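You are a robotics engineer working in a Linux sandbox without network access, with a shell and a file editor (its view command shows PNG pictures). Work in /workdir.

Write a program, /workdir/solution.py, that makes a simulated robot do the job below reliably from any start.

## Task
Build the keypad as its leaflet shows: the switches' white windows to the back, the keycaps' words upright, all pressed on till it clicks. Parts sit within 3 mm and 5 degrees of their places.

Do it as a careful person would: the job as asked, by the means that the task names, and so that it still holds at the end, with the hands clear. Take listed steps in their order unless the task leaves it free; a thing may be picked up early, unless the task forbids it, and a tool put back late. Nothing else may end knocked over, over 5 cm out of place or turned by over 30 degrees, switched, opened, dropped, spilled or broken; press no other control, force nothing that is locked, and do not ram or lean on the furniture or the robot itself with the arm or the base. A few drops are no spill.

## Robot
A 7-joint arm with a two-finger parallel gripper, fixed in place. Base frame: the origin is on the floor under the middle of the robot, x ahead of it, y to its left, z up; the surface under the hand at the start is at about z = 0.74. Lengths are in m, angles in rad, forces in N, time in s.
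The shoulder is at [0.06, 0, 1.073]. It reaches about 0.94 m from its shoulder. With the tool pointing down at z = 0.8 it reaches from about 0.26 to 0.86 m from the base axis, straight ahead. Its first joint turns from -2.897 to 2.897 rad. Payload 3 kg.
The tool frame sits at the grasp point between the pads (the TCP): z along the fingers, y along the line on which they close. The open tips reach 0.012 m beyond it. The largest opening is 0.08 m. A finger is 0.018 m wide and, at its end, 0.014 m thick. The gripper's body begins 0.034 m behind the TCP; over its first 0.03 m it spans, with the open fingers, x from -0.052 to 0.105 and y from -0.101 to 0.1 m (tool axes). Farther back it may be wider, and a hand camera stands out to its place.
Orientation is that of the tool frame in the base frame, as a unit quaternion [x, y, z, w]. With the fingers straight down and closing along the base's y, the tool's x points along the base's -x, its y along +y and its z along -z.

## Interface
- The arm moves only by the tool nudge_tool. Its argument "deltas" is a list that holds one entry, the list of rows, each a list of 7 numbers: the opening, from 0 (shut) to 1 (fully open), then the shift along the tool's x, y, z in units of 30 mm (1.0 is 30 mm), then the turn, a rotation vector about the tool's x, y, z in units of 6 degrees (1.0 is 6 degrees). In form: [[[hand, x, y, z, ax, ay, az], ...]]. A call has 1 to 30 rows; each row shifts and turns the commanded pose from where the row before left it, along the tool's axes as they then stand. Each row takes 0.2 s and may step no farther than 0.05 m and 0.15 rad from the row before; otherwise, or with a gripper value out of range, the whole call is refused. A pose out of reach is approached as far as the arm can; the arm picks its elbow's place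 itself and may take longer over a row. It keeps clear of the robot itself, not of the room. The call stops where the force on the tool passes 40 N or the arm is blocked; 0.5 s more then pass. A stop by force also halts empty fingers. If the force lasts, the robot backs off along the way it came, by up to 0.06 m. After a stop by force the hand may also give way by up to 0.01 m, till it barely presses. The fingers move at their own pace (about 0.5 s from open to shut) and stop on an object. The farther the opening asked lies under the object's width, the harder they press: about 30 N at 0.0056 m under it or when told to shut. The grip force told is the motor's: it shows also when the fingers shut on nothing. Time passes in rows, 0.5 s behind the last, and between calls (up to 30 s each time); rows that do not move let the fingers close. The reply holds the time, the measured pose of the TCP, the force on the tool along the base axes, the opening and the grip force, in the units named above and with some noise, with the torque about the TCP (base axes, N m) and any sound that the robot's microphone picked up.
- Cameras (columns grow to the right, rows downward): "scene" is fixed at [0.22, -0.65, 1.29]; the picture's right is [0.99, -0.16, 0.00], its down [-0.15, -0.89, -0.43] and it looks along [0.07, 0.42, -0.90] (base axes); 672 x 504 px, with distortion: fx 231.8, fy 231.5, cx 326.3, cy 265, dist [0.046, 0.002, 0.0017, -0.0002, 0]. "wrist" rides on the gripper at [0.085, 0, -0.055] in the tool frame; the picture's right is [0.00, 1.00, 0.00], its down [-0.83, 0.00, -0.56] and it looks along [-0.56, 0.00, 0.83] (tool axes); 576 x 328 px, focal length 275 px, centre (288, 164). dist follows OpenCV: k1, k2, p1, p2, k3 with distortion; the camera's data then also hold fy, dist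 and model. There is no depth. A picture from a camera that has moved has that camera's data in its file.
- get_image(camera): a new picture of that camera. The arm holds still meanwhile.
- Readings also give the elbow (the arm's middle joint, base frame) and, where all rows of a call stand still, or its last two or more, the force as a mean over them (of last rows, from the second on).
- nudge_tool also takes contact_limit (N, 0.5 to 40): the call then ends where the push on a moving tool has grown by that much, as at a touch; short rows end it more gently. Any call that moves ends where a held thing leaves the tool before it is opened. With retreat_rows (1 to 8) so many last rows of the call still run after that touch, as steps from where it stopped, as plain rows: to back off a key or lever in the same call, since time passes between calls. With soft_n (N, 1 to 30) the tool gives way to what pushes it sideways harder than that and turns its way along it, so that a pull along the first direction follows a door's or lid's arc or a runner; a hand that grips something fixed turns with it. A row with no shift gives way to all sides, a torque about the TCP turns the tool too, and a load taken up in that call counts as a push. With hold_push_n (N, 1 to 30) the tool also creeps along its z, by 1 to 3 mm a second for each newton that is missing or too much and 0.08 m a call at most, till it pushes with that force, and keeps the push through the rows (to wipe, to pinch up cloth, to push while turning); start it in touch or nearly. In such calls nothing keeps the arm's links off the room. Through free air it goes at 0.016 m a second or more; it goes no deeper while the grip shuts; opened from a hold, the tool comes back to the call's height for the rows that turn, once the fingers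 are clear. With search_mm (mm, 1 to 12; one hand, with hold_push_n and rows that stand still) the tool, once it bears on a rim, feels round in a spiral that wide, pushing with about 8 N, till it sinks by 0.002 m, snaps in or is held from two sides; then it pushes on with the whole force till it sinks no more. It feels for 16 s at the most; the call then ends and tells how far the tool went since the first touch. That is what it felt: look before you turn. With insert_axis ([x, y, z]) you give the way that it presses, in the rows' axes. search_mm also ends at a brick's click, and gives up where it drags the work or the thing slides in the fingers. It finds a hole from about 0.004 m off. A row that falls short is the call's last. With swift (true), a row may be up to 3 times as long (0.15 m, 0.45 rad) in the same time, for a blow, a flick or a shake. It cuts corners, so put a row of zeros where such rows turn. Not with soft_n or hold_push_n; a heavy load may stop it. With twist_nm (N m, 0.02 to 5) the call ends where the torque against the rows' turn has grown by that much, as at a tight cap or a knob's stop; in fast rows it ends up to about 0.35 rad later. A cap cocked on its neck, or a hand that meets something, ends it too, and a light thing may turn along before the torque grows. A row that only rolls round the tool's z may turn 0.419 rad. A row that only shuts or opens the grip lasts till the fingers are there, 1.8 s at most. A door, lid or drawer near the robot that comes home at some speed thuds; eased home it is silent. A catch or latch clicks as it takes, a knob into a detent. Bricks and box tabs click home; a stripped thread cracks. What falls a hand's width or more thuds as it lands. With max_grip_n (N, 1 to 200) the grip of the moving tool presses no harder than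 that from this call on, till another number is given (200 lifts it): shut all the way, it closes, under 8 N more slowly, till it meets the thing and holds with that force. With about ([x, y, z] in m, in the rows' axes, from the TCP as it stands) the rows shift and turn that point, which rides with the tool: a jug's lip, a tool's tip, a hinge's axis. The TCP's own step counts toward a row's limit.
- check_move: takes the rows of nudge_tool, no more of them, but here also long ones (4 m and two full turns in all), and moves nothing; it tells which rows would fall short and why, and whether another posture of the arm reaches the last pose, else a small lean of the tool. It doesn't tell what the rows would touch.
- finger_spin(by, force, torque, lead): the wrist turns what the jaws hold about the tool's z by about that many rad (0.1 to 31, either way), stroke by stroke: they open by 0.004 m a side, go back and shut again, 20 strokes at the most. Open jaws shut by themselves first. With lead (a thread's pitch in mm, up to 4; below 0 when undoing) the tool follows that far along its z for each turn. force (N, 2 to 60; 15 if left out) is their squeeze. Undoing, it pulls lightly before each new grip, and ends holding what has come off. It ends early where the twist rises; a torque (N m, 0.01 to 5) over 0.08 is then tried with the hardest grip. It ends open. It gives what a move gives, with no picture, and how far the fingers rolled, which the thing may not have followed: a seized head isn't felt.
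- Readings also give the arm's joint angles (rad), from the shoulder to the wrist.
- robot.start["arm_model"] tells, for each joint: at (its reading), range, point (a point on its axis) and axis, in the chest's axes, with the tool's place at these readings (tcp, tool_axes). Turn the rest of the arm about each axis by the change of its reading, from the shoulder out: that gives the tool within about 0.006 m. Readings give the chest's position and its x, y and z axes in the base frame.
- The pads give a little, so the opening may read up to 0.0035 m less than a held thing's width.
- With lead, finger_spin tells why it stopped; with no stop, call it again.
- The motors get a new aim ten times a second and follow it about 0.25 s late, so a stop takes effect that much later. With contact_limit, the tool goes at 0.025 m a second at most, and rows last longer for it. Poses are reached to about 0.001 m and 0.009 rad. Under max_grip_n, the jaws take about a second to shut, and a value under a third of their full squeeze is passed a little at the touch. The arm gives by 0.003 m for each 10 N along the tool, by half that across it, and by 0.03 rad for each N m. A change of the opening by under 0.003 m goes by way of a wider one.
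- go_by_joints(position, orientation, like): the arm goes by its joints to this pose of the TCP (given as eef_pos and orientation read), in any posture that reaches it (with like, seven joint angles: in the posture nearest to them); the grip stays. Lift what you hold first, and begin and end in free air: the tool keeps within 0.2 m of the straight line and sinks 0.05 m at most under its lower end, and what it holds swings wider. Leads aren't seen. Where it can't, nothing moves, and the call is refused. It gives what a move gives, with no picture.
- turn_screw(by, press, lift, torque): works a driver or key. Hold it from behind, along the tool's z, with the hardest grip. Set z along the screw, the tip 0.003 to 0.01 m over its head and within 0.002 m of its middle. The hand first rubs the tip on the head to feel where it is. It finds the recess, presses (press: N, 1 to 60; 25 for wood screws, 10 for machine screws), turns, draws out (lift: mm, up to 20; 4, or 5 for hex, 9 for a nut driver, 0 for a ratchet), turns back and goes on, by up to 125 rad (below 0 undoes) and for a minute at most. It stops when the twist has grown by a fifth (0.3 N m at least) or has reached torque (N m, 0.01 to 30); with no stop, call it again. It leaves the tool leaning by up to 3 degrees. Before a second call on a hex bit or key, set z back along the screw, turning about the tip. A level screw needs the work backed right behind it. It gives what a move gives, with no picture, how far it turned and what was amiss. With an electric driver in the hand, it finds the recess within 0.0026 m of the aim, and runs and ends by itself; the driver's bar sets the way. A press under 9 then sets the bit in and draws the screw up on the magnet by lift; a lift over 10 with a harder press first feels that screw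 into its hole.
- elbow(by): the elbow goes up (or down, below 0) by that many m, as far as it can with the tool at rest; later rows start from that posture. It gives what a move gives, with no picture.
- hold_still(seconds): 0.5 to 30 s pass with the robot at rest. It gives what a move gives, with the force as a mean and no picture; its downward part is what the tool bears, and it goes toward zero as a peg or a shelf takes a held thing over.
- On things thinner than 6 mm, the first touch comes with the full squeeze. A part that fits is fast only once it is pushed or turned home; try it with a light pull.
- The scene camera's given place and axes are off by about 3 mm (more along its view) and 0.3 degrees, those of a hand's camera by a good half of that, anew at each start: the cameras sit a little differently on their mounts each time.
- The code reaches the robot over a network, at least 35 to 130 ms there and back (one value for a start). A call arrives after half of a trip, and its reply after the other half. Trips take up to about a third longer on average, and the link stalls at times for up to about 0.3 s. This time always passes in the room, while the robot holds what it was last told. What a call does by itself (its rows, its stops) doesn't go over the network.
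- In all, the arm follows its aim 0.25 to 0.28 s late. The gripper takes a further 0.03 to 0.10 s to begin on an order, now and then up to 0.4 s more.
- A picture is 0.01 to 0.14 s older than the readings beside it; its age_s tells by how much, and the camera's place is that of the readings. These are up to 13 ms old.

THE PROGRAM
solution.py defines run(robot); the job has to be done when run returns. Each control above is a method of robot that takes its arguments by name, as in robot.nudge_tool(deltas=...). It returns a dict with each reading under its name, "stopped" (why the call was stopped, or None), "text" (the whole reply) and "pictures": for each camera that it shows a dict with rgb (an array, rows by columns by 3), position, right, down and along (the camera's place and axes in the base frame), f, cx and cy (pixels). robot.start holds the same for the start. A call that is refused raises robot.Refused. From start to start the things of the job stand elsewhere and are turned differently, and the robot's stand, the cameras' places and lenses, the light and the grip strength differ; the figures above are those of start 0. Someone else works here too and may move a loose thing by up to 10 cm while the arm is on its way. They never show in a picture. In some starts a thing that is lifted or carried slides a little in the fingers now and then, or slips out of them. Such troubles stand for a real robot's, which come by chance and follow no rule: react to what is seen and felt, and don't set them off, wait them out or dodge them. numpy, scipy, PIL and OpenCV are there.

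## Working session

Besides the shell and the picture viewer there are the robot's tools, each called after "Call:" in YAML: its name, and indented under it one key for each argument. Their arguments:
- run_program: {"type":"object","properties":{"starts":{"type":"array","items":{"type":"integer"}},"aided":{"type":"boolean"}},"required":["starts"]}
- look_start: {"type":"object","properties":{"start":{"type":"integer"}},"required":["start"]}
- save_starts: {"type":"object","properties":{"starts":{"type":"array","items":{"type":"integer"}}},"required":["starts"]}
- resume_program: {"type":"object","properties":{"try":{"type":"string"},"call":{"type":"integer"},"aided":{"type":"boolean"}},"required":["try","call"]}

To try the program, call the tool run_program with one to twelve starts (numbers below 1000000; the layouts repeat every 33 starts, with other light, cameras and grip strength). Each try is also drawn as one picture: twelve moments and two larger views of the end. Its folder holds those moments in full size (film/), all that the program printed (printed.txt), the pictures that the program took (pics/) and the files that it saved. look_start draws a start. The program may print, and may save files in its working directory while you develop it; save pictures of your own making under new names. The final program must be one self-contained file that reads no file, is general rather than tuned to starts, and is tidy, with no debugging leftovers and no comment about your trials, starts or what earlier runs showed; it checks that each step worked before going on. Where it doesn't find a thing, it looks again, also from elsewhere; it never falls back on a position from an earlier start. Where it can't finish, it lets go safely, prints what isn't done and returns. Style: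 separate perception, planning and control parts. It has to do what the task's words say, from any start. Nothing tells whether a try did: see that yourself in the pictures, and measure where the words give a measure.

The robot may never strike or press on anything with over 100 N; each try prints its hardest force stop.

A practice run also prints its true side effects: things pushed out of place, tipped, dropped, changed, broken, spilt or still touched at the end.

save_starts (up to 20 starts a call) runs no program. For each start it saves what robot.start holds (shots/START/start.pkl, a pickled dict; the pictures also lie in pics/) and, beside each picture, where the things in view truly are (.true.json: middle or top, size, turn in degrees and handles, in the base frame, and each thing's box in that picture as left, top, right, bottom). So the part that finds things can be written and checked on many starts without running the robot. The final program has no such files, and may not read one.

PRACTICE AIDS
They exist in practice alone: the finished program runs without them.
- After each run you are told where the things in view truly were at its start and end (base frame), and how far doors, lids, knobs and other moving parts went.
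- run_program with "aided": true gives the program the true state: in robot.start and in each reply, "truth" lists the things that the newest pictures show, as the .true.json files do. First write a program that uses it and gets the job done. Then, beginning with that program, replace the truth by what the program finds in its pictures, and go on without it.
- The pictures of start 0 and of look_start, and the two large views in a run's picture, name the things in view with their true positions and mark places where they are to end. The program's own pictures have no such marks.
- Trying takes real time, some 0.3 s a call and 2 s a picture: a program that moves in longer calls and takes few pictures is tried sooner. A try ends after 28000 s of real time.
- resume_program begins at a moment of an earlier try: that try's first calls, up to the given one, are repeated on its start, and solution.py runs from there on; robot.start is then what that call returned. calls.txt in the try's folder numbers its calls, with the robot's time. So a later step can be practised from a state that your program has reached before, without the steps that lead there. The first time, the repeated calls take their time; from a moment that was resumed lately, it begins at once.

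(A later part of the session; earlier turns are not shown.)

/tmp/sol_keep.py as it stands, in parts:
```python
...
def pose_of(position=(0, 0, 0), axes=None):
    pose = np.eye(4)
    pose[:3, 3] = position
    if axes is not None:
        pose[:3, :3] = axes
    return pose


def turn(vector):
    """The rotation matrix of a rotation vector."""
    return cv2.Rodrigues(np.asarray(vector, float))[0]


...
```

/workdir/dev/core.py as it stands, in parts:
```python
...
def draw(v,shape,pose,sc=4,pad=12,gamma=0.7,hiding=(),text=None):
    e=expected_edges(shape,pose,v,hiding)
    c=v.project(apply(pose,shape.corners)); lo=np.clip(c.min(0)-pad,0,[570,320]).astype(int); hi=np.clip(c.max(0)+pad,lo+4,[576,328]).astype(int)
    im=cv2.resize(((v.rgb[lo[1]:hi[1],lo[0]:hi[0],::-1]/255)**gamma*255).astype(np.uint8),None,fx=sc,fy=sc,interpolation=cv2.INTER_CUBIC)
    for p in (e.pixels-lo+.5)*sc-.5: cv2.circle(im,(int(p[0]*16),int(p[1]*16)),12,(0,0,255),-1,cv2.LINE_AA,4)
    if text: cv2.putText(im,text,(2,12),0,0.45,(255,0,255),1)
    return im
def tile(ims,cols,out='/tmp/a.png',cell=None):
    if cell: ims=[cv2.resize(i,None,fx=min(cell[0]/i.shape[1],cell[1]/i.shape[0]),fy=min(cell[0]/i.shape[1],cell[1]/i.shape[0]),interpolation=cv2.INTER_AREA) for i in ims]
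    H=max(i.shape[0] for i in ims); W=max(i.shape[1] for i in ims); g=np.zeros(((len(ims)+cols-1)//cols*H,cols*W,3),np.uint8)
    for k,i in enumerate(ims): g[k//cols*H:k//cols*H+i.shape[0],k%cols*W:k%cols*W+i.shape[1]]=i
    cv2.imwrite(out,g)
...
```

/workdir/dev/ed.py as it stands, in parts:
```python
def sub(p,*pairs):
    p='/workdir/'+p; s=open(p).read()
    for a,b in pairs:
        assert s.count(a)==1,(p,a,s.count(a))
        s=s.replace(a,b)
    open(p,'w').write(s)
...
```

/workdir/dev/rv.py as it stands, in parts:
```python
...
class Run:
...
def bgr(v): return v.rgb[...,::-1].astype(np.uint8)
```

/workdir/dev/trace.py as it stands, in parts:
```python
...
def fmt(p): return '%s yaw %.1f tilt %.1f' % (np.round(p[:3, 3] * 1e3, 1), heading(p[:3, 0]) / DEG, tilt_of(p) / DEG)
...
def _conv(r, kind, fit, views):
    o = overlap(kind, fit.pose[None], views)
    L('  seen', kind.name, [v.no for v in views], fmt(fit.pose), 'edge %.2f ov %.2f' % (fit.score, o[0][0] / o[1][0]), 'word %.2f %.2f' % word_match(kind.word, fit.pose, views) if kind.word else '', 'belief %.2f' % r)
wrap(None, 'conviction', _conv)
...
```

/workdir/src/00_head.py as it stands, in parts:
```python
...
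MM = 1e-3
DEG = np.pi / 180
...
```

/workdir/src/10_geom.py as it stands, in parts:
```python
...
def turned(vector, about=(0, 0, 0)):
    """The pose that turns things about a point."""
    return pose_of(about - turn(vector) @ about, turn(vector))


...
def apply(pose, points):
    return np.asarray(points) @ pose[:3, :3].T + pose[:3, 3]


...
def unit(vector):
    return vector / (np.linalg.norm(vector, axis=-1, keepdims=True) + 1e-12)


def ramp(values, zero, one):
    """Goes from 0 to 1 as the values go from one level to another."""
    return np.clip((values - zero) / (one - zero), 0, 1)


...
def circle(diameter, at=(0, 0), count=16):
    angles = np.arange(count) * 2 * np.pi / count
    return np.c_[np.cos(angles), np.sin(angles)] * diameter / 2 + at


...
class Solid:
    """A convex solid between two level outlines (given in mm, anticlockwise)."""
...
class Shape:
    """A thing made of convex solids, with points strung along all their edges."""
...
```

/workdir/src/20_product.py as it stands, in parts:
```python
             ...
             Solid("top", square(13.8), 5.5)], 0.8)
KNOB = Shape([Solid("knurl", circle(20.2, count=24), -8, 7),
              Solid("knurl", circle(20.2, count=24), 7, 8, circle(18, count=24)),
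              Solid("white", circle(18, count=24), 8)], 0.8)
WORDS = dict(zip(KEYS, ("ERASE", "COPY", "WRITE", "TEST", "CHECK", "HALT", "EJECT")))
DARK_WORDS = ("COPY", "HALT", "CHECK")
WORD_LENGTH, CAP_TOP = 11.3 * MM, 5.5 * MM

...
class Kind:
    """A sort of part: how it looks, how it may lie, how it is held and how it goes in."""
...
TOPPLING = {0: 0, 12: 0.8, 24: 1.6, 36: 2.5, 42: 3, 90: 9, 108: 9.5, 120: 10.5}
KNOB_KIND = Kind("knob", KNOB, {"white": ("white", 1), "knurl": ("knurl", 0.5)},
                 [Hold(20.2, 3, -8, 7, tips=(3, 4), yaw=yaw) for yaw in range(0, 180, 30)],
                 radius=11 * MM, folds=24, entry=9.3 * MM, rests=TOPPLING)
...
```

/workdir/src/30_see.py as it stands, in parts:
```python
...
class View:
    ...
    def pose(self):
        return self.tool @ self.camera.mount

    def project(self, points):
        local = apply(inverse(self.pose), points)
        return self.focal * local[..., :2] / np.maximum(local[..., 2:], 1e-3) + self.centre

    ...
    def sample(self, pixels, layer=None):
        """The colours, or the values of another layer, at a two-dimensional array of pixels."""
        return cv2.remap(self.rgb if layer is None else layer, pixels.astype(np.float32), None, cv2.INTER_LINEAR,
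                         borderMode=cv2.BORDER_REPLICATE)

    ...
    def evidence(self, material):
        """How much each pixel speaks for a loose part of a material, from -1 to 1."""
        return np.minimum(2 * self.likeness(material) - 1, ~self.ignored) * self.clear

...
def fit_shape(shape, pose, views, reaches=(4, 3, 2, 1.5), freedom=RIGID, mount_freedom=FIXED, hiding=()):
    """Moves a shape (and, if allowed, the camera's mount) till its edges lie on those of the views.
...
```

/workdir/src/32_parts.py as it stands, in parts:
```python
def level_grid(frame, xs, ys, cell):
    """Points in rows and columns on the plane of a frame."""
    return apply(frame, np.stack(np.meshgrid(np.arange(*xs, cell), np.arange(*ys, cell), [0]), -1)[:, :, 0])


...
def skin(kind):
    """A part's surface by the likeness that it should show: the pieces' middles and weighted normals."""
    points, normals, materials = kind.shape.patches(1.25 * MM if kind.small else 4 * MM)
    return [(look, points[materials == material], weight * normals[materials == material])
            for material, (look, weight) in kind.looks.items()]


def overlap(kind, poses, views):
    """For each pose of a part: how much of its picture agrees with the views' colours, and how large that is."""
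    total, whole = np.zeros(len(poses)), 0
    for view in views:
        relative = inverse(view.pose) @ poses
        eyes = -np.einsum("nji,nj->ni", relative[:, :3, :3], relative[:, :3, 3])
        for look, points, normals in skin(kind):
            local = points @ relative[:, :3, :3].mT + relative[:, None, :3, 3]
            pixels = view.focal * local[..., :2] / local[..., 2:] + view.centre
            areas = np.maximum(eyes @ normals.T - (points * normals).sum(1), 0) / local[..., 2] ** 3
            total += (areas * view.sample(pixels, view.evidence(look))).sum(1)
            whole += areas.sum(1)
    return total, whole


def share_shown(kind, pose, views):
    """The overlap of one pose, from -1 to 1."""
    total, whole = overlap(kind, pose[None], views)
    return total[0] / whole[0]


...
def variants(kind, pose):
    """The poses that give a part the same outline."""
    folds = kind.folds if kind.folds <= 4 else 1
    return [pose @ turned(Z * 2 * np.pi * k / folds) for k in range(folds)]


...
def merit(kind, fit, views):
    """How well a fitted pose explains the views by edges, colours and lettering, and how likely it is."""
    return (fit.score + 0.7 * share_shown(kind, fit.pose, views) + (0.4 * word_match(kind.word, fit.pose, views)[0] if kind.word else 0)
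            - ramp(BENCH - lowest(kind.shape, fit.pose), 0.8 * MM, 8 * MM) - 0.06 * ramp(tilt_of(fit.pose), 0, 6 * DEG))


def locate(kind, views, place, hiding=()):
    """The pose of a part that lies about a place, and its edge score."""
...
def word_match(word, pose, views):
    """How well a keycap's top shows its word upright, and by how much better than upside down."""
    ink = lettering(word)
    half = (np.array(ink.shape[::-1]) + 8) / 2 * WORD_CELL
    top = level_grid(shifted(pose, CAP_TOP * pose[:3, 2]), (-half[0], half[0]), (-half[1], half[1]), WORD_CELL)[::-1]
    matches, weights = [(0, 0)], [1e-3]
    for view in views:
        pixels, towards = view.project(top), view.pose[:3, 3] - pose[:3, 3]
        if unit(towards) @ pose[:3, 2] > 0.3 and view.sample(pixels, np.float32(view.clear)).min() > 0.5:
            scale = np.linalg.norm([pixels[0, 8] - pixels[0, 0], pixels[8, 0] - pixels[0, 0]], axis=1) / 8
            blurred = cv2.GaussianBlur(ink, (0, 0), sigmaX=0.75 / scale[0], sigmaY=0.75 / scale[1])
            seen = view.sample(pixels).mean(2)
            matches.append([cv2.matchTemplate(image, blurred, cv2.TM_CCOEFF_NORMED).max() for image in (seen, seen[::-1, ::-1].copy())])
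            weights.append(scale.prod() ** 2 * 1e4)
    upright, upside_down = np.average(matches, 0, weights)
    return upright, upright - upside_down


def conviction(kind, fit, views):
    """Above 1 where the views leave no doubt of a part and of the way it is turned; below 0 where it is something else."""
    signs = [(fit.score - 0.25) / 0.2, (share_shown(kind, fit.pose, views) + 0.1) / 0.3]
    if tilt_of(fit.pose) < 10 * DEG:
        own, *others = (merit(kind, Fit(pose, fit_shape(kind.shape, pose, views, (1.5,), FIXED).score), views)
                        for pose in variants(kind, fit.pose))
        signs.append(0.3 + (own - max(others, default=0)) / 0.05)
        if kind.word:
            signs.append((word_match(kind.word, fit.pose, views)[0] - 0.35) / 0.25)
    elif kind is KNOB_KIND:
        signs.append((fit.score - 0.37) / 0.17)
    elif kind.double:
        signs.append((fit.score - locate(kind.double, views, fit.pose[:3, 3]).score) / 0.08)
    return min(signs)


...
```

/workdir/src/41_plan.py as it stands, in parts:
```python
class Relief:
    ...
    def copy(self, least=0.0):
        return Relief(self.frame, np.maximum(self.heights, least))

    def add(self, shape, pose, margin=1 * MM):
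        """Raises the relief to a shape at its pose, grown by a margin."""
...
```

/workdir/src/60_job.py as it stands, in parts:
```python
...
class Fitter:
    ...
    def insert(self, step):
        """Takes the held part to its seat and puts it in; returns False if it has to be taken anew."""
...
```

View /tmp/a.png

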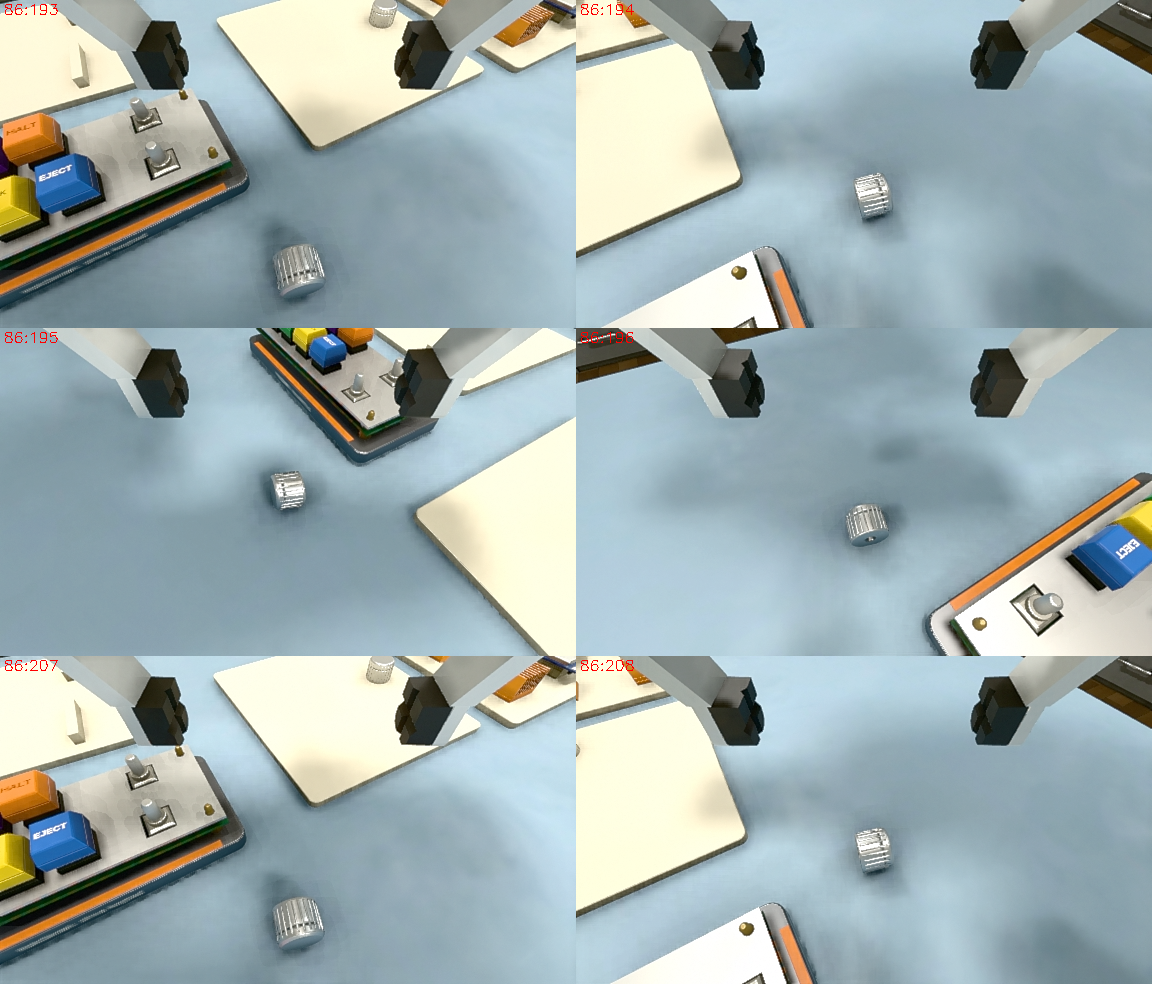

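```bash
cd /workdir; cat src/30_see.py; cat dev/core.py dev/rv.py; sed -n '/^class Solid/,$p' src/10_geom.py
```

```text
# ======================================================================================
# Perception
# ======================================================================================

HUES = {"red": (5, 9, 0.3), "orange": (27, 8, 0.4), "yellow": (49, 9, 0.45), "green": (132, 22, 0.2), "teal": (183, 10, 0.3),
        "blue": (220, 9, 0.48), "purple": (268, 22, 0.25)}     # middle and half width in degrees, least strength
BENCH_TINT = np.array([0.82, 1, 1.185])


def disc(diameter):
    return cv2.getStructuringElement(cv2.MORPH_ELLIPSE, (int(diameter) | 1,) * 2)


class Camera:
    """The wrist camera's place on the tool, and how it shows colours."""

    def __init__(self):
        self.mount = GIVEN_MOUNT
        self.grey = np.ones(3)            # the colour in which it shows grey
        self.cream = -0.115               # the coolness in which it shows the trays

    def balanced(self, rgb):
        """A picture without its colour cast and exposure, and the coolness and the tinge of its pixels."""
        rgb = (rgb / self.grey / np.median(rgb[..., 1] / self.grey[1])).astype(np.float32)
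        red, green, blue = np.log(cv2.GaussianBlur(rgb, (0, 0), 0.8) + 0.06).transpose(2, 0, 1)
        return rgb, blue - 0.7 * green - 0.3 * red, np.abs(red + blue - 2 * green)

    def note_colours(self, bench_views, tray_views):
        self.grey = np.median([np.median(view.rgb[60:200], (0, 1)) for view in bench_views], 0) / BENCH_TINT
        shades = np.concatenate([self.balanced(view.rgb)[1][:180][view.clear[:180]] for view in tray_views])
        shades = shades[(shades > -0.2) & (shades < -0.05)]
        if len(shades) > 5000:
            self.cream = np.median(shades)

    def likeness(self, rgb, material):
        """How much each pixel looks like a material, from 0 to 1."""
        if material.startswith("not "):
            return 1 - self.likeness(rgb, material[4:])
        glare = ramp(rgb[..., 1], 240, 250)
        rgb, coolness, tinge = self.balanced(rgb)
        hue, _, value = cv2.cvtColor(rgb, cv2.COLOR_RGB2HSV).transpose(2, 0, 1)
        spread = value - np.minimum.reduce(cv2.split(rgb))
        if material in HUES:
            middle, width, palest = HUES[material]
            coloured = (ramp(np.abs((hue - middle + 180) % 360 - 180), 1.5 * width, width)
                        * ramp(spread / (value + 0.06), palest, palest + 0.15) * ramp(value, 0.08, 0.16))
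            return cv2.morphologyEx(coloured, cv2.MORPH_CLOSE, disc(11))
        plain, warm = ramp(tinge, 0.25, 0.15) * ramp(value, 0.2, 0.35), ramp(coolness - self.cream, 0.06, 0.03)
        white = plain * (1 - warm) * ramp(coolness, 0.16, 0.08) * ramp(value, 0.35, 0.55)
        shaded_cream = ramp(np.abs(hue - 50), 22, 15) * ramp(spread, 0.42, 0.32) * ramp(value, 0.15, 0.25)
        return {"black": ramp(value + 1.5 * spread + 0.8 * np.maximum(coolness - 0.15, 0), 0.8, 0.5),
                "bench": ramp(coolness, 0.1, 0.17) * ramp(np.abs(hue - 208), 24, 18) * ramp(coolness * np.sqrt(value), 0.55, 0.45),
                "cream": np.maximum(np.maximum(plain * ramp(coolness, -0.35, -0.25), shaded_cream) * warm,
                                    cv2.morphologyEx(glare, cv2.MORPH_OPEN, np.ones((51, 51)))),
                "window": ramp(spread / (value + 0.06), 0.2, 0.1) * ramp(value, 0.45, 0.7) * ramp(coolness, -0.1, -0.06),
                "white": white, "steel": white * (1 - glare), "knurl": 0.4 + 0.5 * white}[material]


class View:
    """A wrist picture, with the tool's pose and the fingers' opening at that moment."""

    def __init__(self, picture, opening, camera):
        self.rgb = picture["rgb"].astype(np.float32)
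        self.focal = picture["f"]
        self.centre = np.array([picture["cx"], picture["cy"]]) - 0.5
        self.size = np.array(self.rgb.shape[1::-1])
        axes = Rotation.from_matrix(np.array([picture[key] for key in ("right", "down", "along")]).T)
        self.tool = pose_of(picture["position"], axes.as_matrix()) @ inverse(GIVEN_MOUNT)
        self.fingers = finger_shape(opening)
        self.camera = camera
        self.maps = {}
        self.ignored = np.zeros(self.rgb.shape[:2], bool)     # the pixels that show things already known

    @property
    def pose(self):
        return self.tool @ self.camera.mount

    def project(self, points):
        local = apply(inverse(self.pose), points)
        return self.focal * local[..., :2] / np.maximum(local[..., 2:], 1e-3) + self.centre

    def rays(self, pixels):
        return unit(np.c_[(pixels - self.centre) / self.focal, np.ones(len(pixels))]) @ self.pose[:3, :3].T

    def sample(self, pixels, layer=None):
        """The colours, or the values of another layer, at a two-dimensional array of pixels."""
        return cv2.remap(self.rgb if layer is None else layer, pixels.astype(np.float32), None, cv2.INTER_LINEAR,
                         borderMode=cv2.BORDER_REPLICATE)

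    def outline(self, corners):
        """The pixels round what lies before the camera of a convex body."""
        depths = apply(inverse(self.pose), corners)[:, 2] - 0.01
        ahead, behind = np.nonzero(np.outer(depths > 0, depths < 0))
        cuts = corners[ahead] + (corners[behind] - corners[ahead]) * (depths[ahead] / (depths[ahead] - depths[behind]))[:, None]
        return np.rint(self.project(np.vstack([corners[depths > 0], cuts]))).astype(np.int32)

    def covered(self, things, margin=2):
        """The pixels that shapes at their poses take up."""
        mask = np.zeros(self.rgb.shape[:2], np.uint8)
        for shape, pose in things:
            for solid in shape.solids:
                outline = self.outline(apply(pose, solid.corners))
                if len(outline):
                    cv2.fillConvexPoly(mask, cv2.convexHull(outline), 1)
        return cv2.dilate(mask, np.ones((2 * margin + 1,) * 2)) > 0

    @cached_property
    def clear(self):
        """The pixels that show the room rather than the fingers or the picture's rim."""
        mask = ~self.covered([(self.fingers, self.tool)], 4)
        mask[[0, -1]] = mask[:, [0, -1]] = False
        return mask

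    def likeness(self, material):
        if material not in self.maps:
            self.maps[material] = self.camera.likeness(self.rgb, material).astype(np.float32)
        return self.maps[material]

    def evidence(self, material):
        """How much each pixel speaks for a loose part of a material, from -1 to 1."""
        return np.minimum(2 * self.likeness(material) - 1, ~self.ignored) * self.clear

    def inside(self, pixels, margin=4):
        return ((pixels > margin) & (pixels < self.size - 1 - margin)).all(-1)

    def depth_of(self, shape, pose, pixels):
        """How far the pixels' rays get before they meet a shape, and which of its solids they meet."""
        return shape.cast(apply(inverse(pose), self.pose[:3, 3]), self.rays(pixels) @ pose[:3, :3])


@dataclass
class Edges:
    """Points on the edges of a shape as one view should show them."""
    index: np.ndarray
    pixels: np.ndarray
    normals: np.ndarray
    materials: np.ndarray             # behind and ahead of each point, along its normal


def expected_edges(shape, pose, view, hiding=()):
    eye = apply(inverse(pose), view.pose[:3, 3])
    facing = (shape.planes[:, :3] @ eye + shape.planes[:, 3] > 0)[shape.faces]
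    index = np.flatnonzero(np.where(shape.facet, facing[:, 0] != facing[:, 1], facing.any(1)))
    pixels = view.project(apply(pose, shape.points[index]))
    index, pixels = index[view.inside(pixels)], pixels[view.inside(pixels)]
    ahead = view.project(apply(pose, shape.points[index] + shape.tangents[index] * 1e-4))
    normals = unit(ahead - pixels)[:, ::-1] * (1, -1)
    distance = np.linalg.norm(shape.points[index] - eye, axis=1)
    shown = view.depth_of(shape, pose, pixels)[0] > distance - 0.3 * MM
    materials = np.transpose([shape.materials[view.depth_of(shape, pose, pixels + side * normals)[1]]
                              for side in (-0.7, 0.7)])
    shown &= materials[:, 0] != materials[:, 1]
    for other, other_pose in [(view.fingers, view.tool), *hiding]:
        for side in (-2, 2):
            shown &= view.depth_of(other, other_pose, pixels + side * normals)[0] > distance + 2 * MM
    return Edges(index[shown], pixels[shown], normals[shown], materials[shown])


def found_edges(view, edges, reach):
    """For each expected point: how many pixels along its normal an edge lies, and how strong it is."""
    if not len(edges.index):
        return np.zeros(0), np.zeros(0)
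    steps = np.arange(-reach - 1, reach + 1.01, 0.5)
    line = edges.pixels[:, None] + steps[:, None] * edges.normals[:, None]
    along = edges.normals[:, None, ::-1] * (1, -1)
    profile = sum(view.sample(line + side * along) for side in (-0.8, 0, 0.8)) / 3
    slope, steps = profile[:, 2:] - profile[:, :-2], steps[2:-2]
    strength = np.sqrt((slope @ (0.3, 0.55, 0.15)) ** 2 + 0.15 * (slope ** 2).sum(2))
    strength = ndimage.gaussian_filter1d(strength, 0.8, axis=1)
    before, middle, after = strength[:, :-2], strength[:, 1:-1], strength[:, 2:]
    merit = ((middle >= before) & (middle > after)) * np.sqrt(middle) * np.exp(-0.5 * (steps / reach) ** 2)
    best = np.arange(len(merit)), merit.argmax(1)
    fine = (before - after)[best] / ((before - 2 * middle + after)[best] - 1e-9) / 4
    return steps[best[1]] + np.clip(fine, -0.5, 0.5), np.where(merit[best] > 0, middle[best], 0)


@dataclass
class Fit:
    pose: np.ndarray
    score: float = 0.0                # the share of the expected edges that the pictures show


RIGID = np.full(6, 1.0)
LEVEL = np.array([1, 1, 1, 1e-6, 1e-6, 1])
ON_LEVEL = np.array([1, 1, 1e-6, 1e-6, 1e-6, 1])
FIXED = np.full(6, 1e-7)


def fit_shape(shape, pose, views, reaches=(4, 3, 2, 1.5), freedom=RIGID, mount_freedom=FIXED, hiding=()):
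    """Moves a shape (and, if allowed, the camera's mount) till its edges lie on those of the views.

    The freedoms tell how far each may stray along and about its own axes.
    """
    first, camera = pose, views[0].camera
    first_mount, score = camera.mount, 0.0
    stiffness = (0.5 / np.r_[freedom, mount_freedom]) ** 2
    for reach in reaches:
        slopes, offsets, strengths = [], [], []
        for view in views:
            edges = expected_edges(shape, pose, view, hiding)
            offset, strength = found_edges(view, edges, reach)
            relative = inverse(view.pose) @ pose
            points = shape.points[edges.index]
            local = apply(relative, points)
            pull = np.c_[edges.normals, -(edges.normals * local[:, :2]).sum(1) / local[:, 2]]
            pull *= view.focal / local[:, 2:]
            own = pull @ relative[:3, :3]
            slopes.append(np.c_[own, np.cross(points, own), -pull, np.cross(pull, local)])
            offsets.append(offset)
            strengths.append(strength)
        slopes, offsets, strengths = map(np.concatenate, (slopes, offsets, strengths))
        if len(offsets) < 12:
            return Fit(pose)
        strayed = np.r_[step_between(first, pose), step_between(first_mount, camera.mount)]
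        trust, step = np.minimum(strengths / 15, 1), np.zeros(12)
        for spread in reach * np.array([1, 0.6, 0.4, 0.3, 0.2, 0.2]):
            weighted = slopes.T * trust ** 2 / (1 + ((slopes @ step - offsets) / spread) ** 2)
            step = np.linalg.solve(weighted @ slopes + np.diag(stiffness), weighted @ offsets - stiffness * strayed)
        pose, camera.mount = stepped(pose, step[:6]), stepped(camera.mount, step[6:])
        score = np.mean(trust * np.exp(-0.5 * ((slopes @ step - offsets) / 0.6) ** 2))
    return Fit(pose, score)
import glob,pickle,sys,time,os
for _f in sorted(glob.glob('/workdir/src/*.py')): exec(compile(open(_f).read(),_f,'exec'))
np.set_printoptions(suppress=True,linewidth=200,precision=2)
def draw(v,shape,pose,sc=4,pad=12,gamma=0.7,hiding=(),text=None):
    e=expected_edges(shape,pose,v,hiding)
    c=v.project(apply(pose,shape.corners)); lo=np.clip(c.min(0)-pad,0,[570,320]).astype(int); hi=np.clip(c.max(0)+pad,lo+4,[576,328]).astype(int)
    im=cv2.resize(((v.rgb[lo[1]:hi[1],lo[0]:hi[0],::-1]/255)**gamma*255).astype(np.uint8),None,fx=sc,fy=sc,interpolation=cv2.INTER_CUBIC)
    for p in (e.pixels-lo+.5)*sc-.5: cv2.circle(im,(int(p[0]*16),int(p[1]*16)),12,(0,0,255),-1,cv2.LINE_AA,4)
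    if text: cv2.putText(im,text,(2,12),0,0.45,(255,0,255),1)
    return im
def tile(ims,cols,out='/tmp/a.png',cell=None):
    if cell: ims=[cv2.resize(i,None,fx=min(cell[0]/i.shape[1],cell[1]/i.shape[0]),fy=min(cell[0]/i.shape[1],cell[1]/i.shape[0]),interpolation=cv2.INTER_AREA) for i in ims]
    H=max(i.shape[0] for i in ims); W=max(i.shape[1] for i in ims); g=np.zeros(((len(ims)+cols-1)//cols*H,cols*W,3),np.uint8)
    for k,i in enumerate(ims): g[k//cols*H:k//cols*H+i.shape[0],k%cols*W:k%cols*W+i.shape[1]]=i
    cv2.imwrite(out,g)
def fmt(p): return '%s yaw %.1f tilt %.1f'%(p[:3,3]*1e3,heading(p[:3,0])/DEG,tilt_of(p)/DEG)
def look_pose(target,dist,yaw,pitch):
    R=tool_down(yaw*DEG)@turn(Y*(pitch-55.8)*DEG)
    return pose_of(np.array(target)-R@(CAMERA_AXIS*dist+GIVEN_MOUNT[:3,3]),R)

from core import *
import json
class Run:
    def __init__(s,pat):
        s.dir=sorted(glob.glob('/workdir/runs/'+pat+'*'))[-1]; s.st=pickle.load(open(s.dir+'/state.pkl','rb'))
        s.files=[f for f in sorted(glob.glob(s.dir+'/pics/*_wrist.png'),key=lambda f:int(os.path.basename(f).split('_')[0]))][1:]
        s.cam=Camera(); s.cam.mount=s.st['mount']; s.cam.grey=s.st['grey']; s.cam.cream=s.st.get('cream',-.115)
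    def __getitem__(s,n):
        f=s.files[n-1]; tool,w=s.st['views'][n]; j=json.load(open(f[:-4]+'.json')); P=tool@GIVEN_MOUNT
        v=View(dict(rgb=cv2.imread(f)[...,::-1],f=j['f'],cx=j['cx'],cy=j['cy'],position=P[:3,3],right=P[:3,0],down=P[:3,1],along=P[:3,2]),w,s.cam); v.no=n; v.j=j; return v
def bgr(v): return v.rgb[...,::-1].astype(np.uint8)
class Solid:
    """A convex solid between two level outlines (given in mm, anticlockwise)."""

    def __init__(self, material, outline, bottom, top=None, top_outline=None):
        self.material, self.given = material, (outline, bottom, top, top_outline)
        self.flat = top is None
        top = bottom + 0.02 if self.flat else top
        top_outline = outline if top_outline is None else top_outline
        count = len(outline)
        low = np.c_[outline, np.full(count, bottom)] * MM
        high = np.c_[top_outline, np.full(count, top)] * MM
        self.corners = np.vstack([low, high])
        normals = np.vstack([unit(np.cross(np.roll(low, -1, 0) - low, high - low)), -Z, Z])
        self.planes = np.c_[normals, -(normals * np.vstack([low, low[0], high[0]])).sum(1)]
        self.edges = []                   # from, to, the two faces, whether it is a mere facet line
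        for i in range(count):
            j = (i + 1) % count
            self.edges.append((high[i], high[j], i, count + 1, False))
            if not self.flat:
                self.edges.append((low[i], low[j], i, count, False))
                self.edges.append((low[j], high[j], i, j, count > 6))

    def moved(self, offset):
        shift = offset / MM
        return Solid(self.material, *(None if value is None else value + by
                                      for value, by in zip(self.given, (shift[:2], shift[2], shift[2], shift[:2]))))


class Shape:
    """A thing made of convex solids, with points strung along all their edges."""

    def __init__(self, solids, spacing=1.0):
        self.solids = solids
        self.materials = np.array([solid.material for solid in solids] + ["outside"])
        self.corners = np.vstack([solid.corners for solid in solids])
        self.planes = np.vstack([solid.planes for solid in solids])
        self.first_face = np.cumsum([0] + [len(solid.planes) for solid in solids])[:-1]
        rows = []
        for solid, first in zip(solids, self.first_face):
            for start, end, face, other, facet in solid.edges:
                count = max(1, int(np.linalg.norm(end - start) / (spacing * MM) + 0.37))
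                rows += [(*(start + (end - start) * (k + 0.5) / count), *unit(end - start),
                          first + face, first + other, facet) for k in range(count)]
        rows = np.array(rows)
        self.points, self.tangents = rows[:, :3], rows[:, 3:6]
        self.faces, self.facet = rows[:, 6:8].astype(int), rows[:, 8] > 0

    def cast(self, eye, rays):
        """For rays from one eye or one each: how far they get, and which solid they meet (-1: none)."""
        slope = rays @ self.planes[:, :3].T
        reach = -(eye @ self.planes[:, :3].T + self.planes[:, 3]) / np.where(slope == 0, 1e-12, slope)
        enter = np.maximum.reduceat(np.where(slope < 0, reach, 0), self.first_face, axis=1)
        leave = np.minimum.reduceat(np.where(slope >= 0, reach, np.inf), self.first_face, axis=1)
        depth = np.where(enter < leave, enter, np.inf)
        nearest = depth.min(1)
        return nearest, np.where(np.isfinite(nearest), depth.argmin(1), -1)

    def clearance(self, points):
        """A lower bound on each point's distance from the shape; below 0 inside it."""
        height = points @ self.planes[:, :3].T + self.planes[:, 3]
        return np.maximum.reduceat(height, self.first_face, axis=1).min(1)

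    def patches(self, spacing):
        """The surface in small pieces: their middles, normals times areas, and materials."""
        low, high = self.corners.min(0), self.corners.max(0)
        owner = np.searchsorted(self.first_face, np.arange(len(self.planes)), "right") - 1
        pieces = []
        for axis, side in itertools.product(range(3), (1, -1)):
            counts = np.where(np.arange(3) == axis, 1, np.ceil((high - low) / spacing)).astype(int)
            cell, way = (high - low) / counts, np.eye(3)[axis] * side
            eyes = low + (np.indices(counts).reshape(3, -1).T + 0.5) * cell - way
            depth, solid = self.cast(eyes, way[None])
            points, solid = (eyes + np.nan_to_num(depth, posinf=0)[:, None] * way)[solid >= 0], solid[solid >= 0]
            height = np.where(owner == solid[:, None], points @ self.planes[:, :3].T + self.planes[:, 3], -1)
            normals = self.planes[height.argmax(1), :3]
            areas = np.abs(normals @ way) * cell.prod() / cell[axis]
            pieces.append((points, normals * areas[:, None], self.materials[solid]))
        return [np.concatenate(column) for column in zip(*pieces)]
```

```bash
cd /workdir/dev; cat > kn.py <<'E'
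from rv import *
def cands(kind,views,place,hiding=()):
    got=[]
    global merit
    import core
    old=core.merit
    def m(kind,fit,views):
        r=old(kind,fit,views); got.append((r,fit)); return r
    core.merit=m
    try: core.locate(kind,views,place,hiding)
    finally: core.merit=old
    return sorted(got,key=lambda g:-g[0])
if __name__=='__main__':
    R=Run('039_start86'); ims=[]
    for nos in ([193,194],[193,194,195,196],[207,208,209,210]):
        vs=[R[n] for n in nos]
        c=cands(KNOB_KIND,vs,np.array([.4735,-.237,.750]))
        print(nos)
        for m,f in c: print('  %.2f edge %.2f ov %.2f'%(m,f.score,share_shown(KNOB_KIND,f.pose,vs)),fmt(f.pose),f.pose[:3,2])
        best=(-1,None)
        for yaw in range(0,360,10):
            p=pose_of((.4735,-.237,.7501),turn(Z*yaw*DEG)@turn(X*np.pi/2))
            f=fit_shape(KNOB,p,vs,(6,4,3,2,1.5),np.array([1,1,1,.05,.05,.05]))
            best=max(best,(merit(KNOB_KIND,f,vs),f),key=lambda p:p[0])
        m,f=best; print(' side %.2f edge %.2f ov %.2f'%(m,f.score,share_shown(KNOB_KIND,f.pose,vs)),fmt(f.pose),f.pose[:3,2])
        if len(nos)>2: ims+=[draw(v,KNOB,f.pose,5,gamma=1) for v in vs]
    tile(ims,4,cell=(300,300))
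E
python kn.py
```

```text
[193, 194]
  0.74 edge 0.35 ov 0.55 [ 472.35 -235.33  749.35] yaw 6.1 tilt 0.0 [ 0. -0.  1.]
  0.66 edge 0.39 ov 0.60 [ 473.19 -236.11  746.12] yaw -19.7 tilt 0.0 [-0.  0.  1.]
  0.49 edge 0.38 ov 0.54 [ 474.73 -239.83  750.37] yaw -157.3 tilt 41.7 [-0.24  0.62  0.75]
  0.48 edge 0.24 ov 0.34 [ 472.64 -233.76  758.45] yaw 2.9 tilt 0.0 [-0. -0.  1.]
  0.44 edge 0.37 ov 0.59 [ 473.47 -236.82  744.74] yaw 42.5 tilt 0.0 [-0.  0.  1.]
  0.42 edge 0.44 ov 0.56 [ 471.98 -235.42  746.82] yaw 97.6 tilt 13.6 [ 0.23 -0.04  0.97]
  0.34 edge 0.40 ov 0.58 [ 474.96 -236.28  747.14] yaw -95.0 tilt 19.3 [-0.32  0.08  0.94]
  0.17 edge 0.38 ov 0.59 [ 472.23 -237.71  745.96] yaw 143.5 tilt 18.5 [0.21 0.23 0.95]
 side 0.75 edge 0.50 ov 0.43 [ 472.04 -234.55  751.8 ] yaw 68.9 tilt 92.2 [ 0.93 -0.36 -0.04]
[193, 194, 195, 196]
  0.65 edge 0.38 ov 0.54 [ 472.71 -235.71  746.41] yaw 21.6 tilt 0.0 [-0.  0.  1.]
  0.57 edge 0.25 ov 0.45 [ 473.04 -235.12  752.75] yaw -24.1 tilt 0.0 [ 0. -0.  1.]
  0.55 edge 0.37 ov 0.51 [ 475.   -239.08  750.58] yaw -140.3 tilt 33.9 [-0.29  0.47  0.83]
  0.50 edge 0.36 ov 0.53 [ 472.46 -238.16  749.53] yaw -173.6 tilt 25.8 [0.01 0.43 0.9 ]
  0.49 edge 0.40 ov 0.55 [ 472.11 -235.41  746.87] yaw -161.5 tilt 8.1 [ 0.13 -0.06  0.99]
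  0.43 edge 0.37 ov 0.54 [ 473.81 -235.45  747.57] yaw -35.3 tilt 14.3 [-0.24 -0.07  0.97]
  0.31 edge 0.22 ov 0.13 [ 472.83 -235.42  760.97] yaw 1.9 tilt 0.0 [0. 0. 1.]
 side 0.65 edge 0.48 ov 0.32 [ 472.43 -235.2   750.47] yaw 72.5 tilt 91.6 [ 0.95 -0.3  -0.03]
[207, 208, 209, 210]
  0.62 edge 0.28 ov 0.49 [ 474.34 -237.45  752.18] yaw 4.9 tilt 0.0 [0. 0. 1.]
  0.61 edge 0.40 ov 0.55 [ 474.08 -237.77  745.89] yaw -3.5 tilt 0.0 [-0.  0.  1.]
  0.51 edge 0.36 ov 0.55 [ 475.05 -236.7   747.82] yaw -12.8 tilt 12.2 [-0.11 -0.18  0.98]
  0.41 edge 0.40 ov 0.56 [ 473.05 -237.4   746.82] yaw 31.4 tilt 11.8 [ 0.18 -0.1   0.98]
  0.38 edge 0.38 ov 0.55 [ 472.72 -238.96  747.69] yaw 175.1 tilt 18.9 [0.19 0.26 0.95]
  0.35 edge 0.41 ov 0.54 [ 471.51 -236.85  748.  ] yaw 55.4 tilt 25.0 [ 0.39 -0.17  0.91]
  0.33 edge 0.21 ov 0.16 [ 473.21 -237.46  760.62] yaw 13.2 tilt 0.0 [0. 0. 1.]
 side 0.68 edge 0.50 ov 0.34 [ 473.43 -237.43  750.  ] yaw 71.2 tilt 91.5 [ 0.95 -0.32 -0.03]
```

View /tmp/a.png

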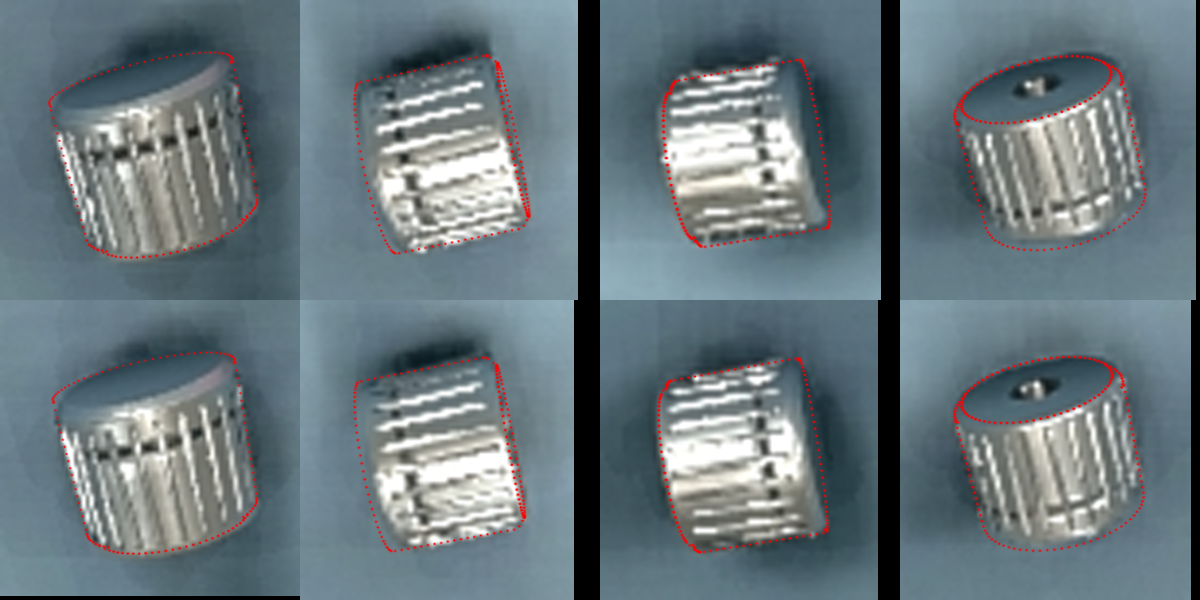

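```bash
cd /workdir/dev; cat > kcases.py <<'E'
from rv import *
import re
def cases(pats,name='knob'):
    out=[]
    for pat in pats:
        for d in sorted(glob.glob('/workdir/runs/'+pat)):
            if not os.path.exists(d+'/state.pkl'): continue
            L=open(d+'/log.txt').read().split('\n')
            for i,l in enumerate(L):
                m=re.search(r'seen (.*?) \[([\d, ]+)\] \[(.*?)\] yaw (\S+) tilt (\S+) edge (\S+) ov (\S+).*belief (\S+)',l)
                if m and m[1]==name and ('seen '+name) not in L[i+1]:
                    nxt=' '.join(L[i+1:i+9]).split('seen')[0]
                    out.append(dict(run=os.path.basename(d),views=eval(m[2]),pos=np.array(m[3].split(),float)*MM,tilt=float(m[5]),belief=float(m[8]),picked='picked' in nxt,stray='STRAY' in ' '.join(L[i+1:i+3])))
    return out
if __name__=='__main__':
    C=cases(['036_*','039_*']); print(len(C),sum(c['picked'] for c in C)); ims=[]; seen=set()
    for c in C:
        if c['picked'] and c['run'] not in seen:
            seen.add(c['run']); R=Run(c['run'])
            for n in c['views'][:2]:
                v=R[n]; p=v.project(c['pos']).astype(int); im=cv2.getRectSubPix(bgr(v),(60,60),tuple(map(float,p))); ims.append(cv2.resize(im,None,fx=2.2,fy=2.2,interpolation=cv2.INTER_CUBIC))
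    tile(ims,10)
E
python kcases.py
```

```text
165 60
```

View /tmp/a.png

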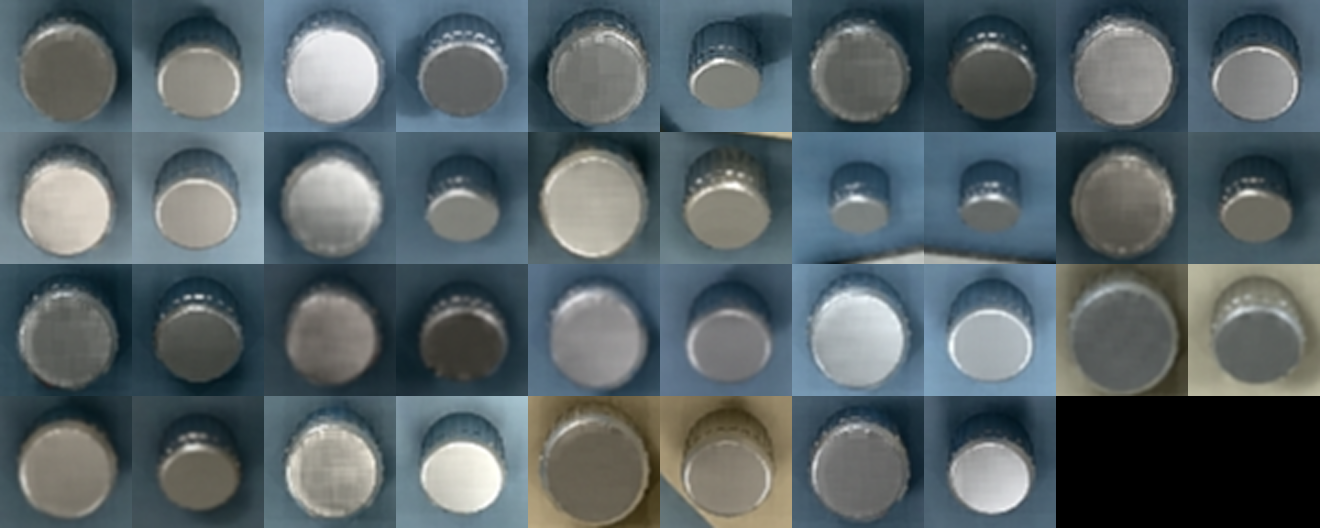

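```bash
cd /workdir; cp -r src bak/src_039; cat dev/ed.py; cat > /tmp/e.py <<'E'
import sys; sys.path.insert(0,'/workdir/dev')
from ed import *
sub('/workdir/src/20_product.py',
('''KNOB_KIND = Kind("knob", KNOB, {"white": ("white", 1), "knurl": ("knurl", 0.5)},''','''KNOB_KIND = Kind("knob", KNOB, {"end": ("white", 1), "knurl": ("white", 1)},'''),
('''KNOB = Shape([Solid("knurl", circle(20.2, count=24), -8, 7),
              Solid("knurl", circle(20.2, count=24), 7, 8, circle(18, count=24)),
              Solid("white", circle(18, count=24), 8)], 0.8)''','''KNOB = Shape([Solid("knurl", circle(20.2, count=24), -7.9, 7), Solid("end", circle(18, count=24), -8, -7.9),
              Solid("knurl", circle(20.2, count=24), 7, 8, circle(18, count=24)), Solid("end", circle(18, count=24), 8)], 0.8)'''),
('WORD_LENGTH, CAP_TOP = 11.3 * MM, 5.5 * MM','WORD_LENGTH, CAP_TOP, KNOB_END = 11.3 * MM, 5.5 * MM, 8 * MM'))
sub('/workdir/src/30_see.py',
(''', "knurl": 0.4 + 0.5 * white}''','}'),
('''    def inside(self, pixels''','''    @cached_property
    def grain(self):
        """The direction of the lines round each pixel, as a vector at twice their angle that is short where there are none."""
        grey = np.log(self.rgb.mean(2) + 30)
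        down, right = np.gradient(grey)
        *doubled, energy = cv2.GaussianBlur(np.dstack([down ** 2 - right ** 2, -2 * right * down, down ** 2 + right ** 2]), (0, 0), 2).transpose(2, 0, 1)
        return np.dstack(doubled) / (energy[..., None] + 0.02 ** 2)

    def inside(self, pixels'''))
sub('/workdir/src/32_parts.py',
('''    """A part's surface by the likeness that it should show: the pieces' middles and weighted normals."""''','''    """A part's surface by its materials: the pieces' middles and weighted normals."""'''),
('''    return [(look, points[materials == material], weight * normals[materials == material])
            for material, (look, weight) in kind.looks.items()]
''','''    return [(material, points[materials == material], weight * normals[materials == material])
            for material, (_, weight) in kind.looks.items()]


def skyward(poses, eyes, normals):
    """For each pose and piece of a shiny part: whether it mirrors the grey ceiling to the eye, from 0 to 1."""
    rays, ups, normals = -unit(eyes), poses[:, 2, :3], unit(normals)
    return ramp((rays * ups).sum(1, keepdims=True) - 2 * (rays @ normals.T) * (ups @ normals.T), -0.2, 0.3)


def ribbing(material, relative, grain):
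    """How well the grain on a knob, in poses relative to the camera, agrees with ribs along its knurl and plain ends."""
    axes, middles = relative[:, :3, 2], relative[:, :3, 3]
    x, y = unit(axes[:, :2] - middles[:, :2] * axes[:, 2:] / middles[:, 2:]).T[..., None]
    return grain[..., 0] * (x * x - y * y) + grain[..., 1] * 2 * x * y if material == "knurl" else -np.linalg.norm(grain, axis=2)
'''),
('for look, points, normals in skin(kind):','for material, points, normals in skin(kind):'),
('''            total += (areas * view.sample(pixels, view.evidence(look))).sum(1)
''','''            evidence = view.sample(pixels, view.evidence(kind.looks[material][0]))
            if kind is KNOB_KIND:
                areas *= skyward(poses, eyes, normals) + 0.05
                evidence += 0.7 * ribbing(material, relative, view.sample(pixels, view.grain))
            total += (areas * evidence).sum(1)
'''),
('''    folds = kind.folds if kind.folds <= 4 else 1
    return [pose @ turned(Z * 2 * np.pi * k / folds) for k in range(folds)]''','''    if kind is KNOB_KIND:
        return [pose, pose @ turned(X * np.pi)]
    return [pose @ turned(Z * 2 * np.pi * k / kind.folds) for k in range(kind.folds)]'''),
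('''    """How well a fitted pose explains the views by edges, colours and lettering, and how likely it is."""
    return (fit.score + 0.7 * share_shown(kind, fit.pose, views) + (0.4 * word_match(kind.word, fit.pose, views)[0] if kind.word else 0)
''','''    """How well a fitted pose explains the views by edges, colours and marks, and how likely it is."""
    marks = word_match(kind.word, fit.pose, views) if kind.word else bore_match(fit.pose, views) / 2 if kind is KNOB_KIND else 0
    return (fit.score + 0.7 * share_shown(kind, fit.pose, views) + 0.4 * marks
'''),
('''    """How well a keycap's top shows its word upright, and by how much better than upside down."""''','''    """How well a keycap's top shows its word upright."""'''),
('matches, weights = [(0, 0)], [1e-3]','matches, weights = [0], [1e-3]'),
('''            seen = view.sample(pixels).mean(2)
            matches.append([cv2.matchTemplate(image, blurred, cv2.TM_CCOEFF_NORMED).max() for image in (seen, seen[::-1, ::-1].copy())])
''','''            matches.append(cv2.matchTemplate(view.sample(pixels).mean(2), blurred, cv2.TM_CCOEFF_NORMED).max())
'''),
('''    upright, upside_down = np.average(matches, 0, weights)
    return upright, upright - upside_down
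''','''    return np.average(matches, weights=weights)


def bore_match(pose, views):
    """How surely a knob's ends show the bore at its bottom and none at its top, from -1 to 1."""
    signs, weights = [0], [0.05]
    square_round = level_grid(np.eye(4), (-6 * MM, 6.1 * MM), (-6 * MM, 6.1 * MM), 0.5 * MM)
    radii = np.linalg.norm(square_round, axis=2)
    for view, side in itertools.product(views, (-1, 1)):
        facing = side * unit(view.pose[:3, 3] - pose[:3, 3]) @ pose[:3, 2]
        pixels = view.project(apply(pose, square_round + side * KNOB_END * Z))
        if facing > 0.25 and view.sample(pixels, np.float32(view.clear)).min() > 0.5:
            seen = np.log(view.sample(pixels).mean(2) + 30)
            middle, rim = seen[radii < 3.5 * MM], seen[(radii > 4.5 * MM) & (radii < 7 * MM)]
            marked = ramp(np.sqrt(np.mean((middle - rim.mean()) ** 2)) - rim.std(), 0.02, 0.08)
            signs.append(side * (1 - 2 * marked) - 2 * ramp(rim.std(), 0.08, 0.2))
            weights.append(facing ** 2)
    return np.average(signs, weights=weights)
'''),
('word_match(kind.word, fit.pose, views)[0] - 0.35','word_match(kind.word, fit.pose, views) - 0.35'),
)
sub('/workdir/dev/trace.py',("'word %.2f %.2f' % word_match(kind.word, fit.pose, views) if kind.word else ''","'word %.2f' % word_match(kind.word, fit.pose, views) if kind.word else 'bore %.2f' % bore_match(fit.pose, views) if kind is KNOB_KIND else ''"))
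E
python /tmp/e.py; grep -n "def unit" -A3 src/10_geom.py; grep -n "def ramp" -A4 src/10_geom.py; grep -n "def tilt_of" -A3 src/10_geom.py;  grep -n "def levelled" -A4 src/10_geom.py; cd dev; sed -i "s/f.pose\[:3,2\])/f.pose[:3,2],'bore %.2f'%bore_match(f.pose,vs))/; s/for m,f in c:/for m,f in c[:6]:/" kn.py; python kn.py
```

```text
def sub(p,*pairs):
    p='/workdir/'+p; s=open(p).read()
    for a,b in pairs:
        assert s.count(a)==1,(p,a,s.count(a))
        s=s.replace(a,b)
    open(p,'w').write(s)
def between(p,a,b,new):
    p='/workdir/'+p; s=open(p).read(); i=s.index(a); j=s.index(b,i) if b else len(s)
    open(p,'w').write(s[:i]+new+s[j:])
55:def unit(vector):
56-    return vector / (np.linalg.norm(vector, axis=-1, keepdims=True) + 1e-12)
57-
58-
59:def ramp(values, zero, one):
60-    """Goes from 0 to 1 as the values go from one level to another."""
61-    return np.clip((values - zero) / (one - zero), 0, 1)
62-
63-
72:def tilt_of(pose):
73-    return np.arccos(np.clip(pose[2, 2], -1, 1))
74-
75-
76:def levelled(pose):
77-    return pose_of(pose[:3, 3], turn(turn_between(pose[:3, 2], Z)) @ pose[:3, :3])
78-
79-
80-def square(width, depth=None, at=(0, 0)):
[193, 194]Traceback (most recent call last):
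  File "/tmp/e.py", line 3, in <module>
    sub('/workdir/src/20_product.py',
    ~~~^^^^^^^^^^^^^^^^^^^^^^^^^^^^^^
    ('''KNOB_KIND = Kind("knob", KNOB, {"white": ("white", 1), "knurl": ("knurl", 0.5)},''','''KNOB_KIND = Kind("knob", KNOB, {"end": ("white", 1), "knurl": ("white", 1)},'''),
    ^^^^^^^^^^^^^^^^^^^^^^^^^^^^^^^^^^^^^^^^^^^^^^^^^^^^^^^^^^^^^^^^^^^^^^^^^^^^^^^^^^^^^^^^^^^^^^^^^^^^^^^^^^^^^^^^^^^^^^^^^^^^^^^^^^^^^^^^^^^^^^^^^^^^^^^^^^^^^^^^^^^^^^^^^^^^
    ...<3 lines>...
                  Solid("knurl", circle(20.2, count=24), 7, 8, circle(18, count=24)), Solid("end", circle(18, count=24), 8)], 0.8)'''),
                  ^^^^^^^^^^^^^^^^^^^^^^^^^^^^^^^^^^^^^^^^^^^^^^^^^^^^^^^^^^^^^^^^^^^^^^^^^^^^^^^^^^^^^^^^^^^^^^^^^^^^^^^^^^^^^^^^^^^^^
    ('WORD_LENGTH, CAP_TOP = 11.3 * MM, 5.5 * MM','WORD_LENGTH, CAP_TOP, KNOB_END = 11.3 * MM, 5.5 * MM, 8 * MM'))
    ^^^^^^^^^^^^^^^^^^^^^^^^^^^^^^^^^^^^^^^^^^^^^^^^^^^^^^^^^^^^^^^^^^^^^^^^^^^^^^^^^^^^^^^^^^^^^^^^^^^^^^^^^^^^^^
  File "/workdir/dev/ed.py", line 2, in sub
    p='/workdir/'+p; s=open(p).read()
                       ~~~~^^^
FileNotFoundError: [Errno 2] No such file or directory: '/workdir//workdir/src/20_product.py'
Traceback (most recent call last):
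  File "/workdir/dev/kn.py", line 19, in <module>
    for m,f in c[:6]: print('  %.2f edge %.2f ov %.2f'%(m,f.score,share_shown(KNOB_KIND,f.pose,vs)),fmt(f.pose),f.pose[:3,2],'bore %.2f'%bore_match(f.pose,vs))
                                                                                                                                         ^^^^^^^^^^
NameError: name 'bore_match' is not defined. Did you mean: 'word_match'?
```

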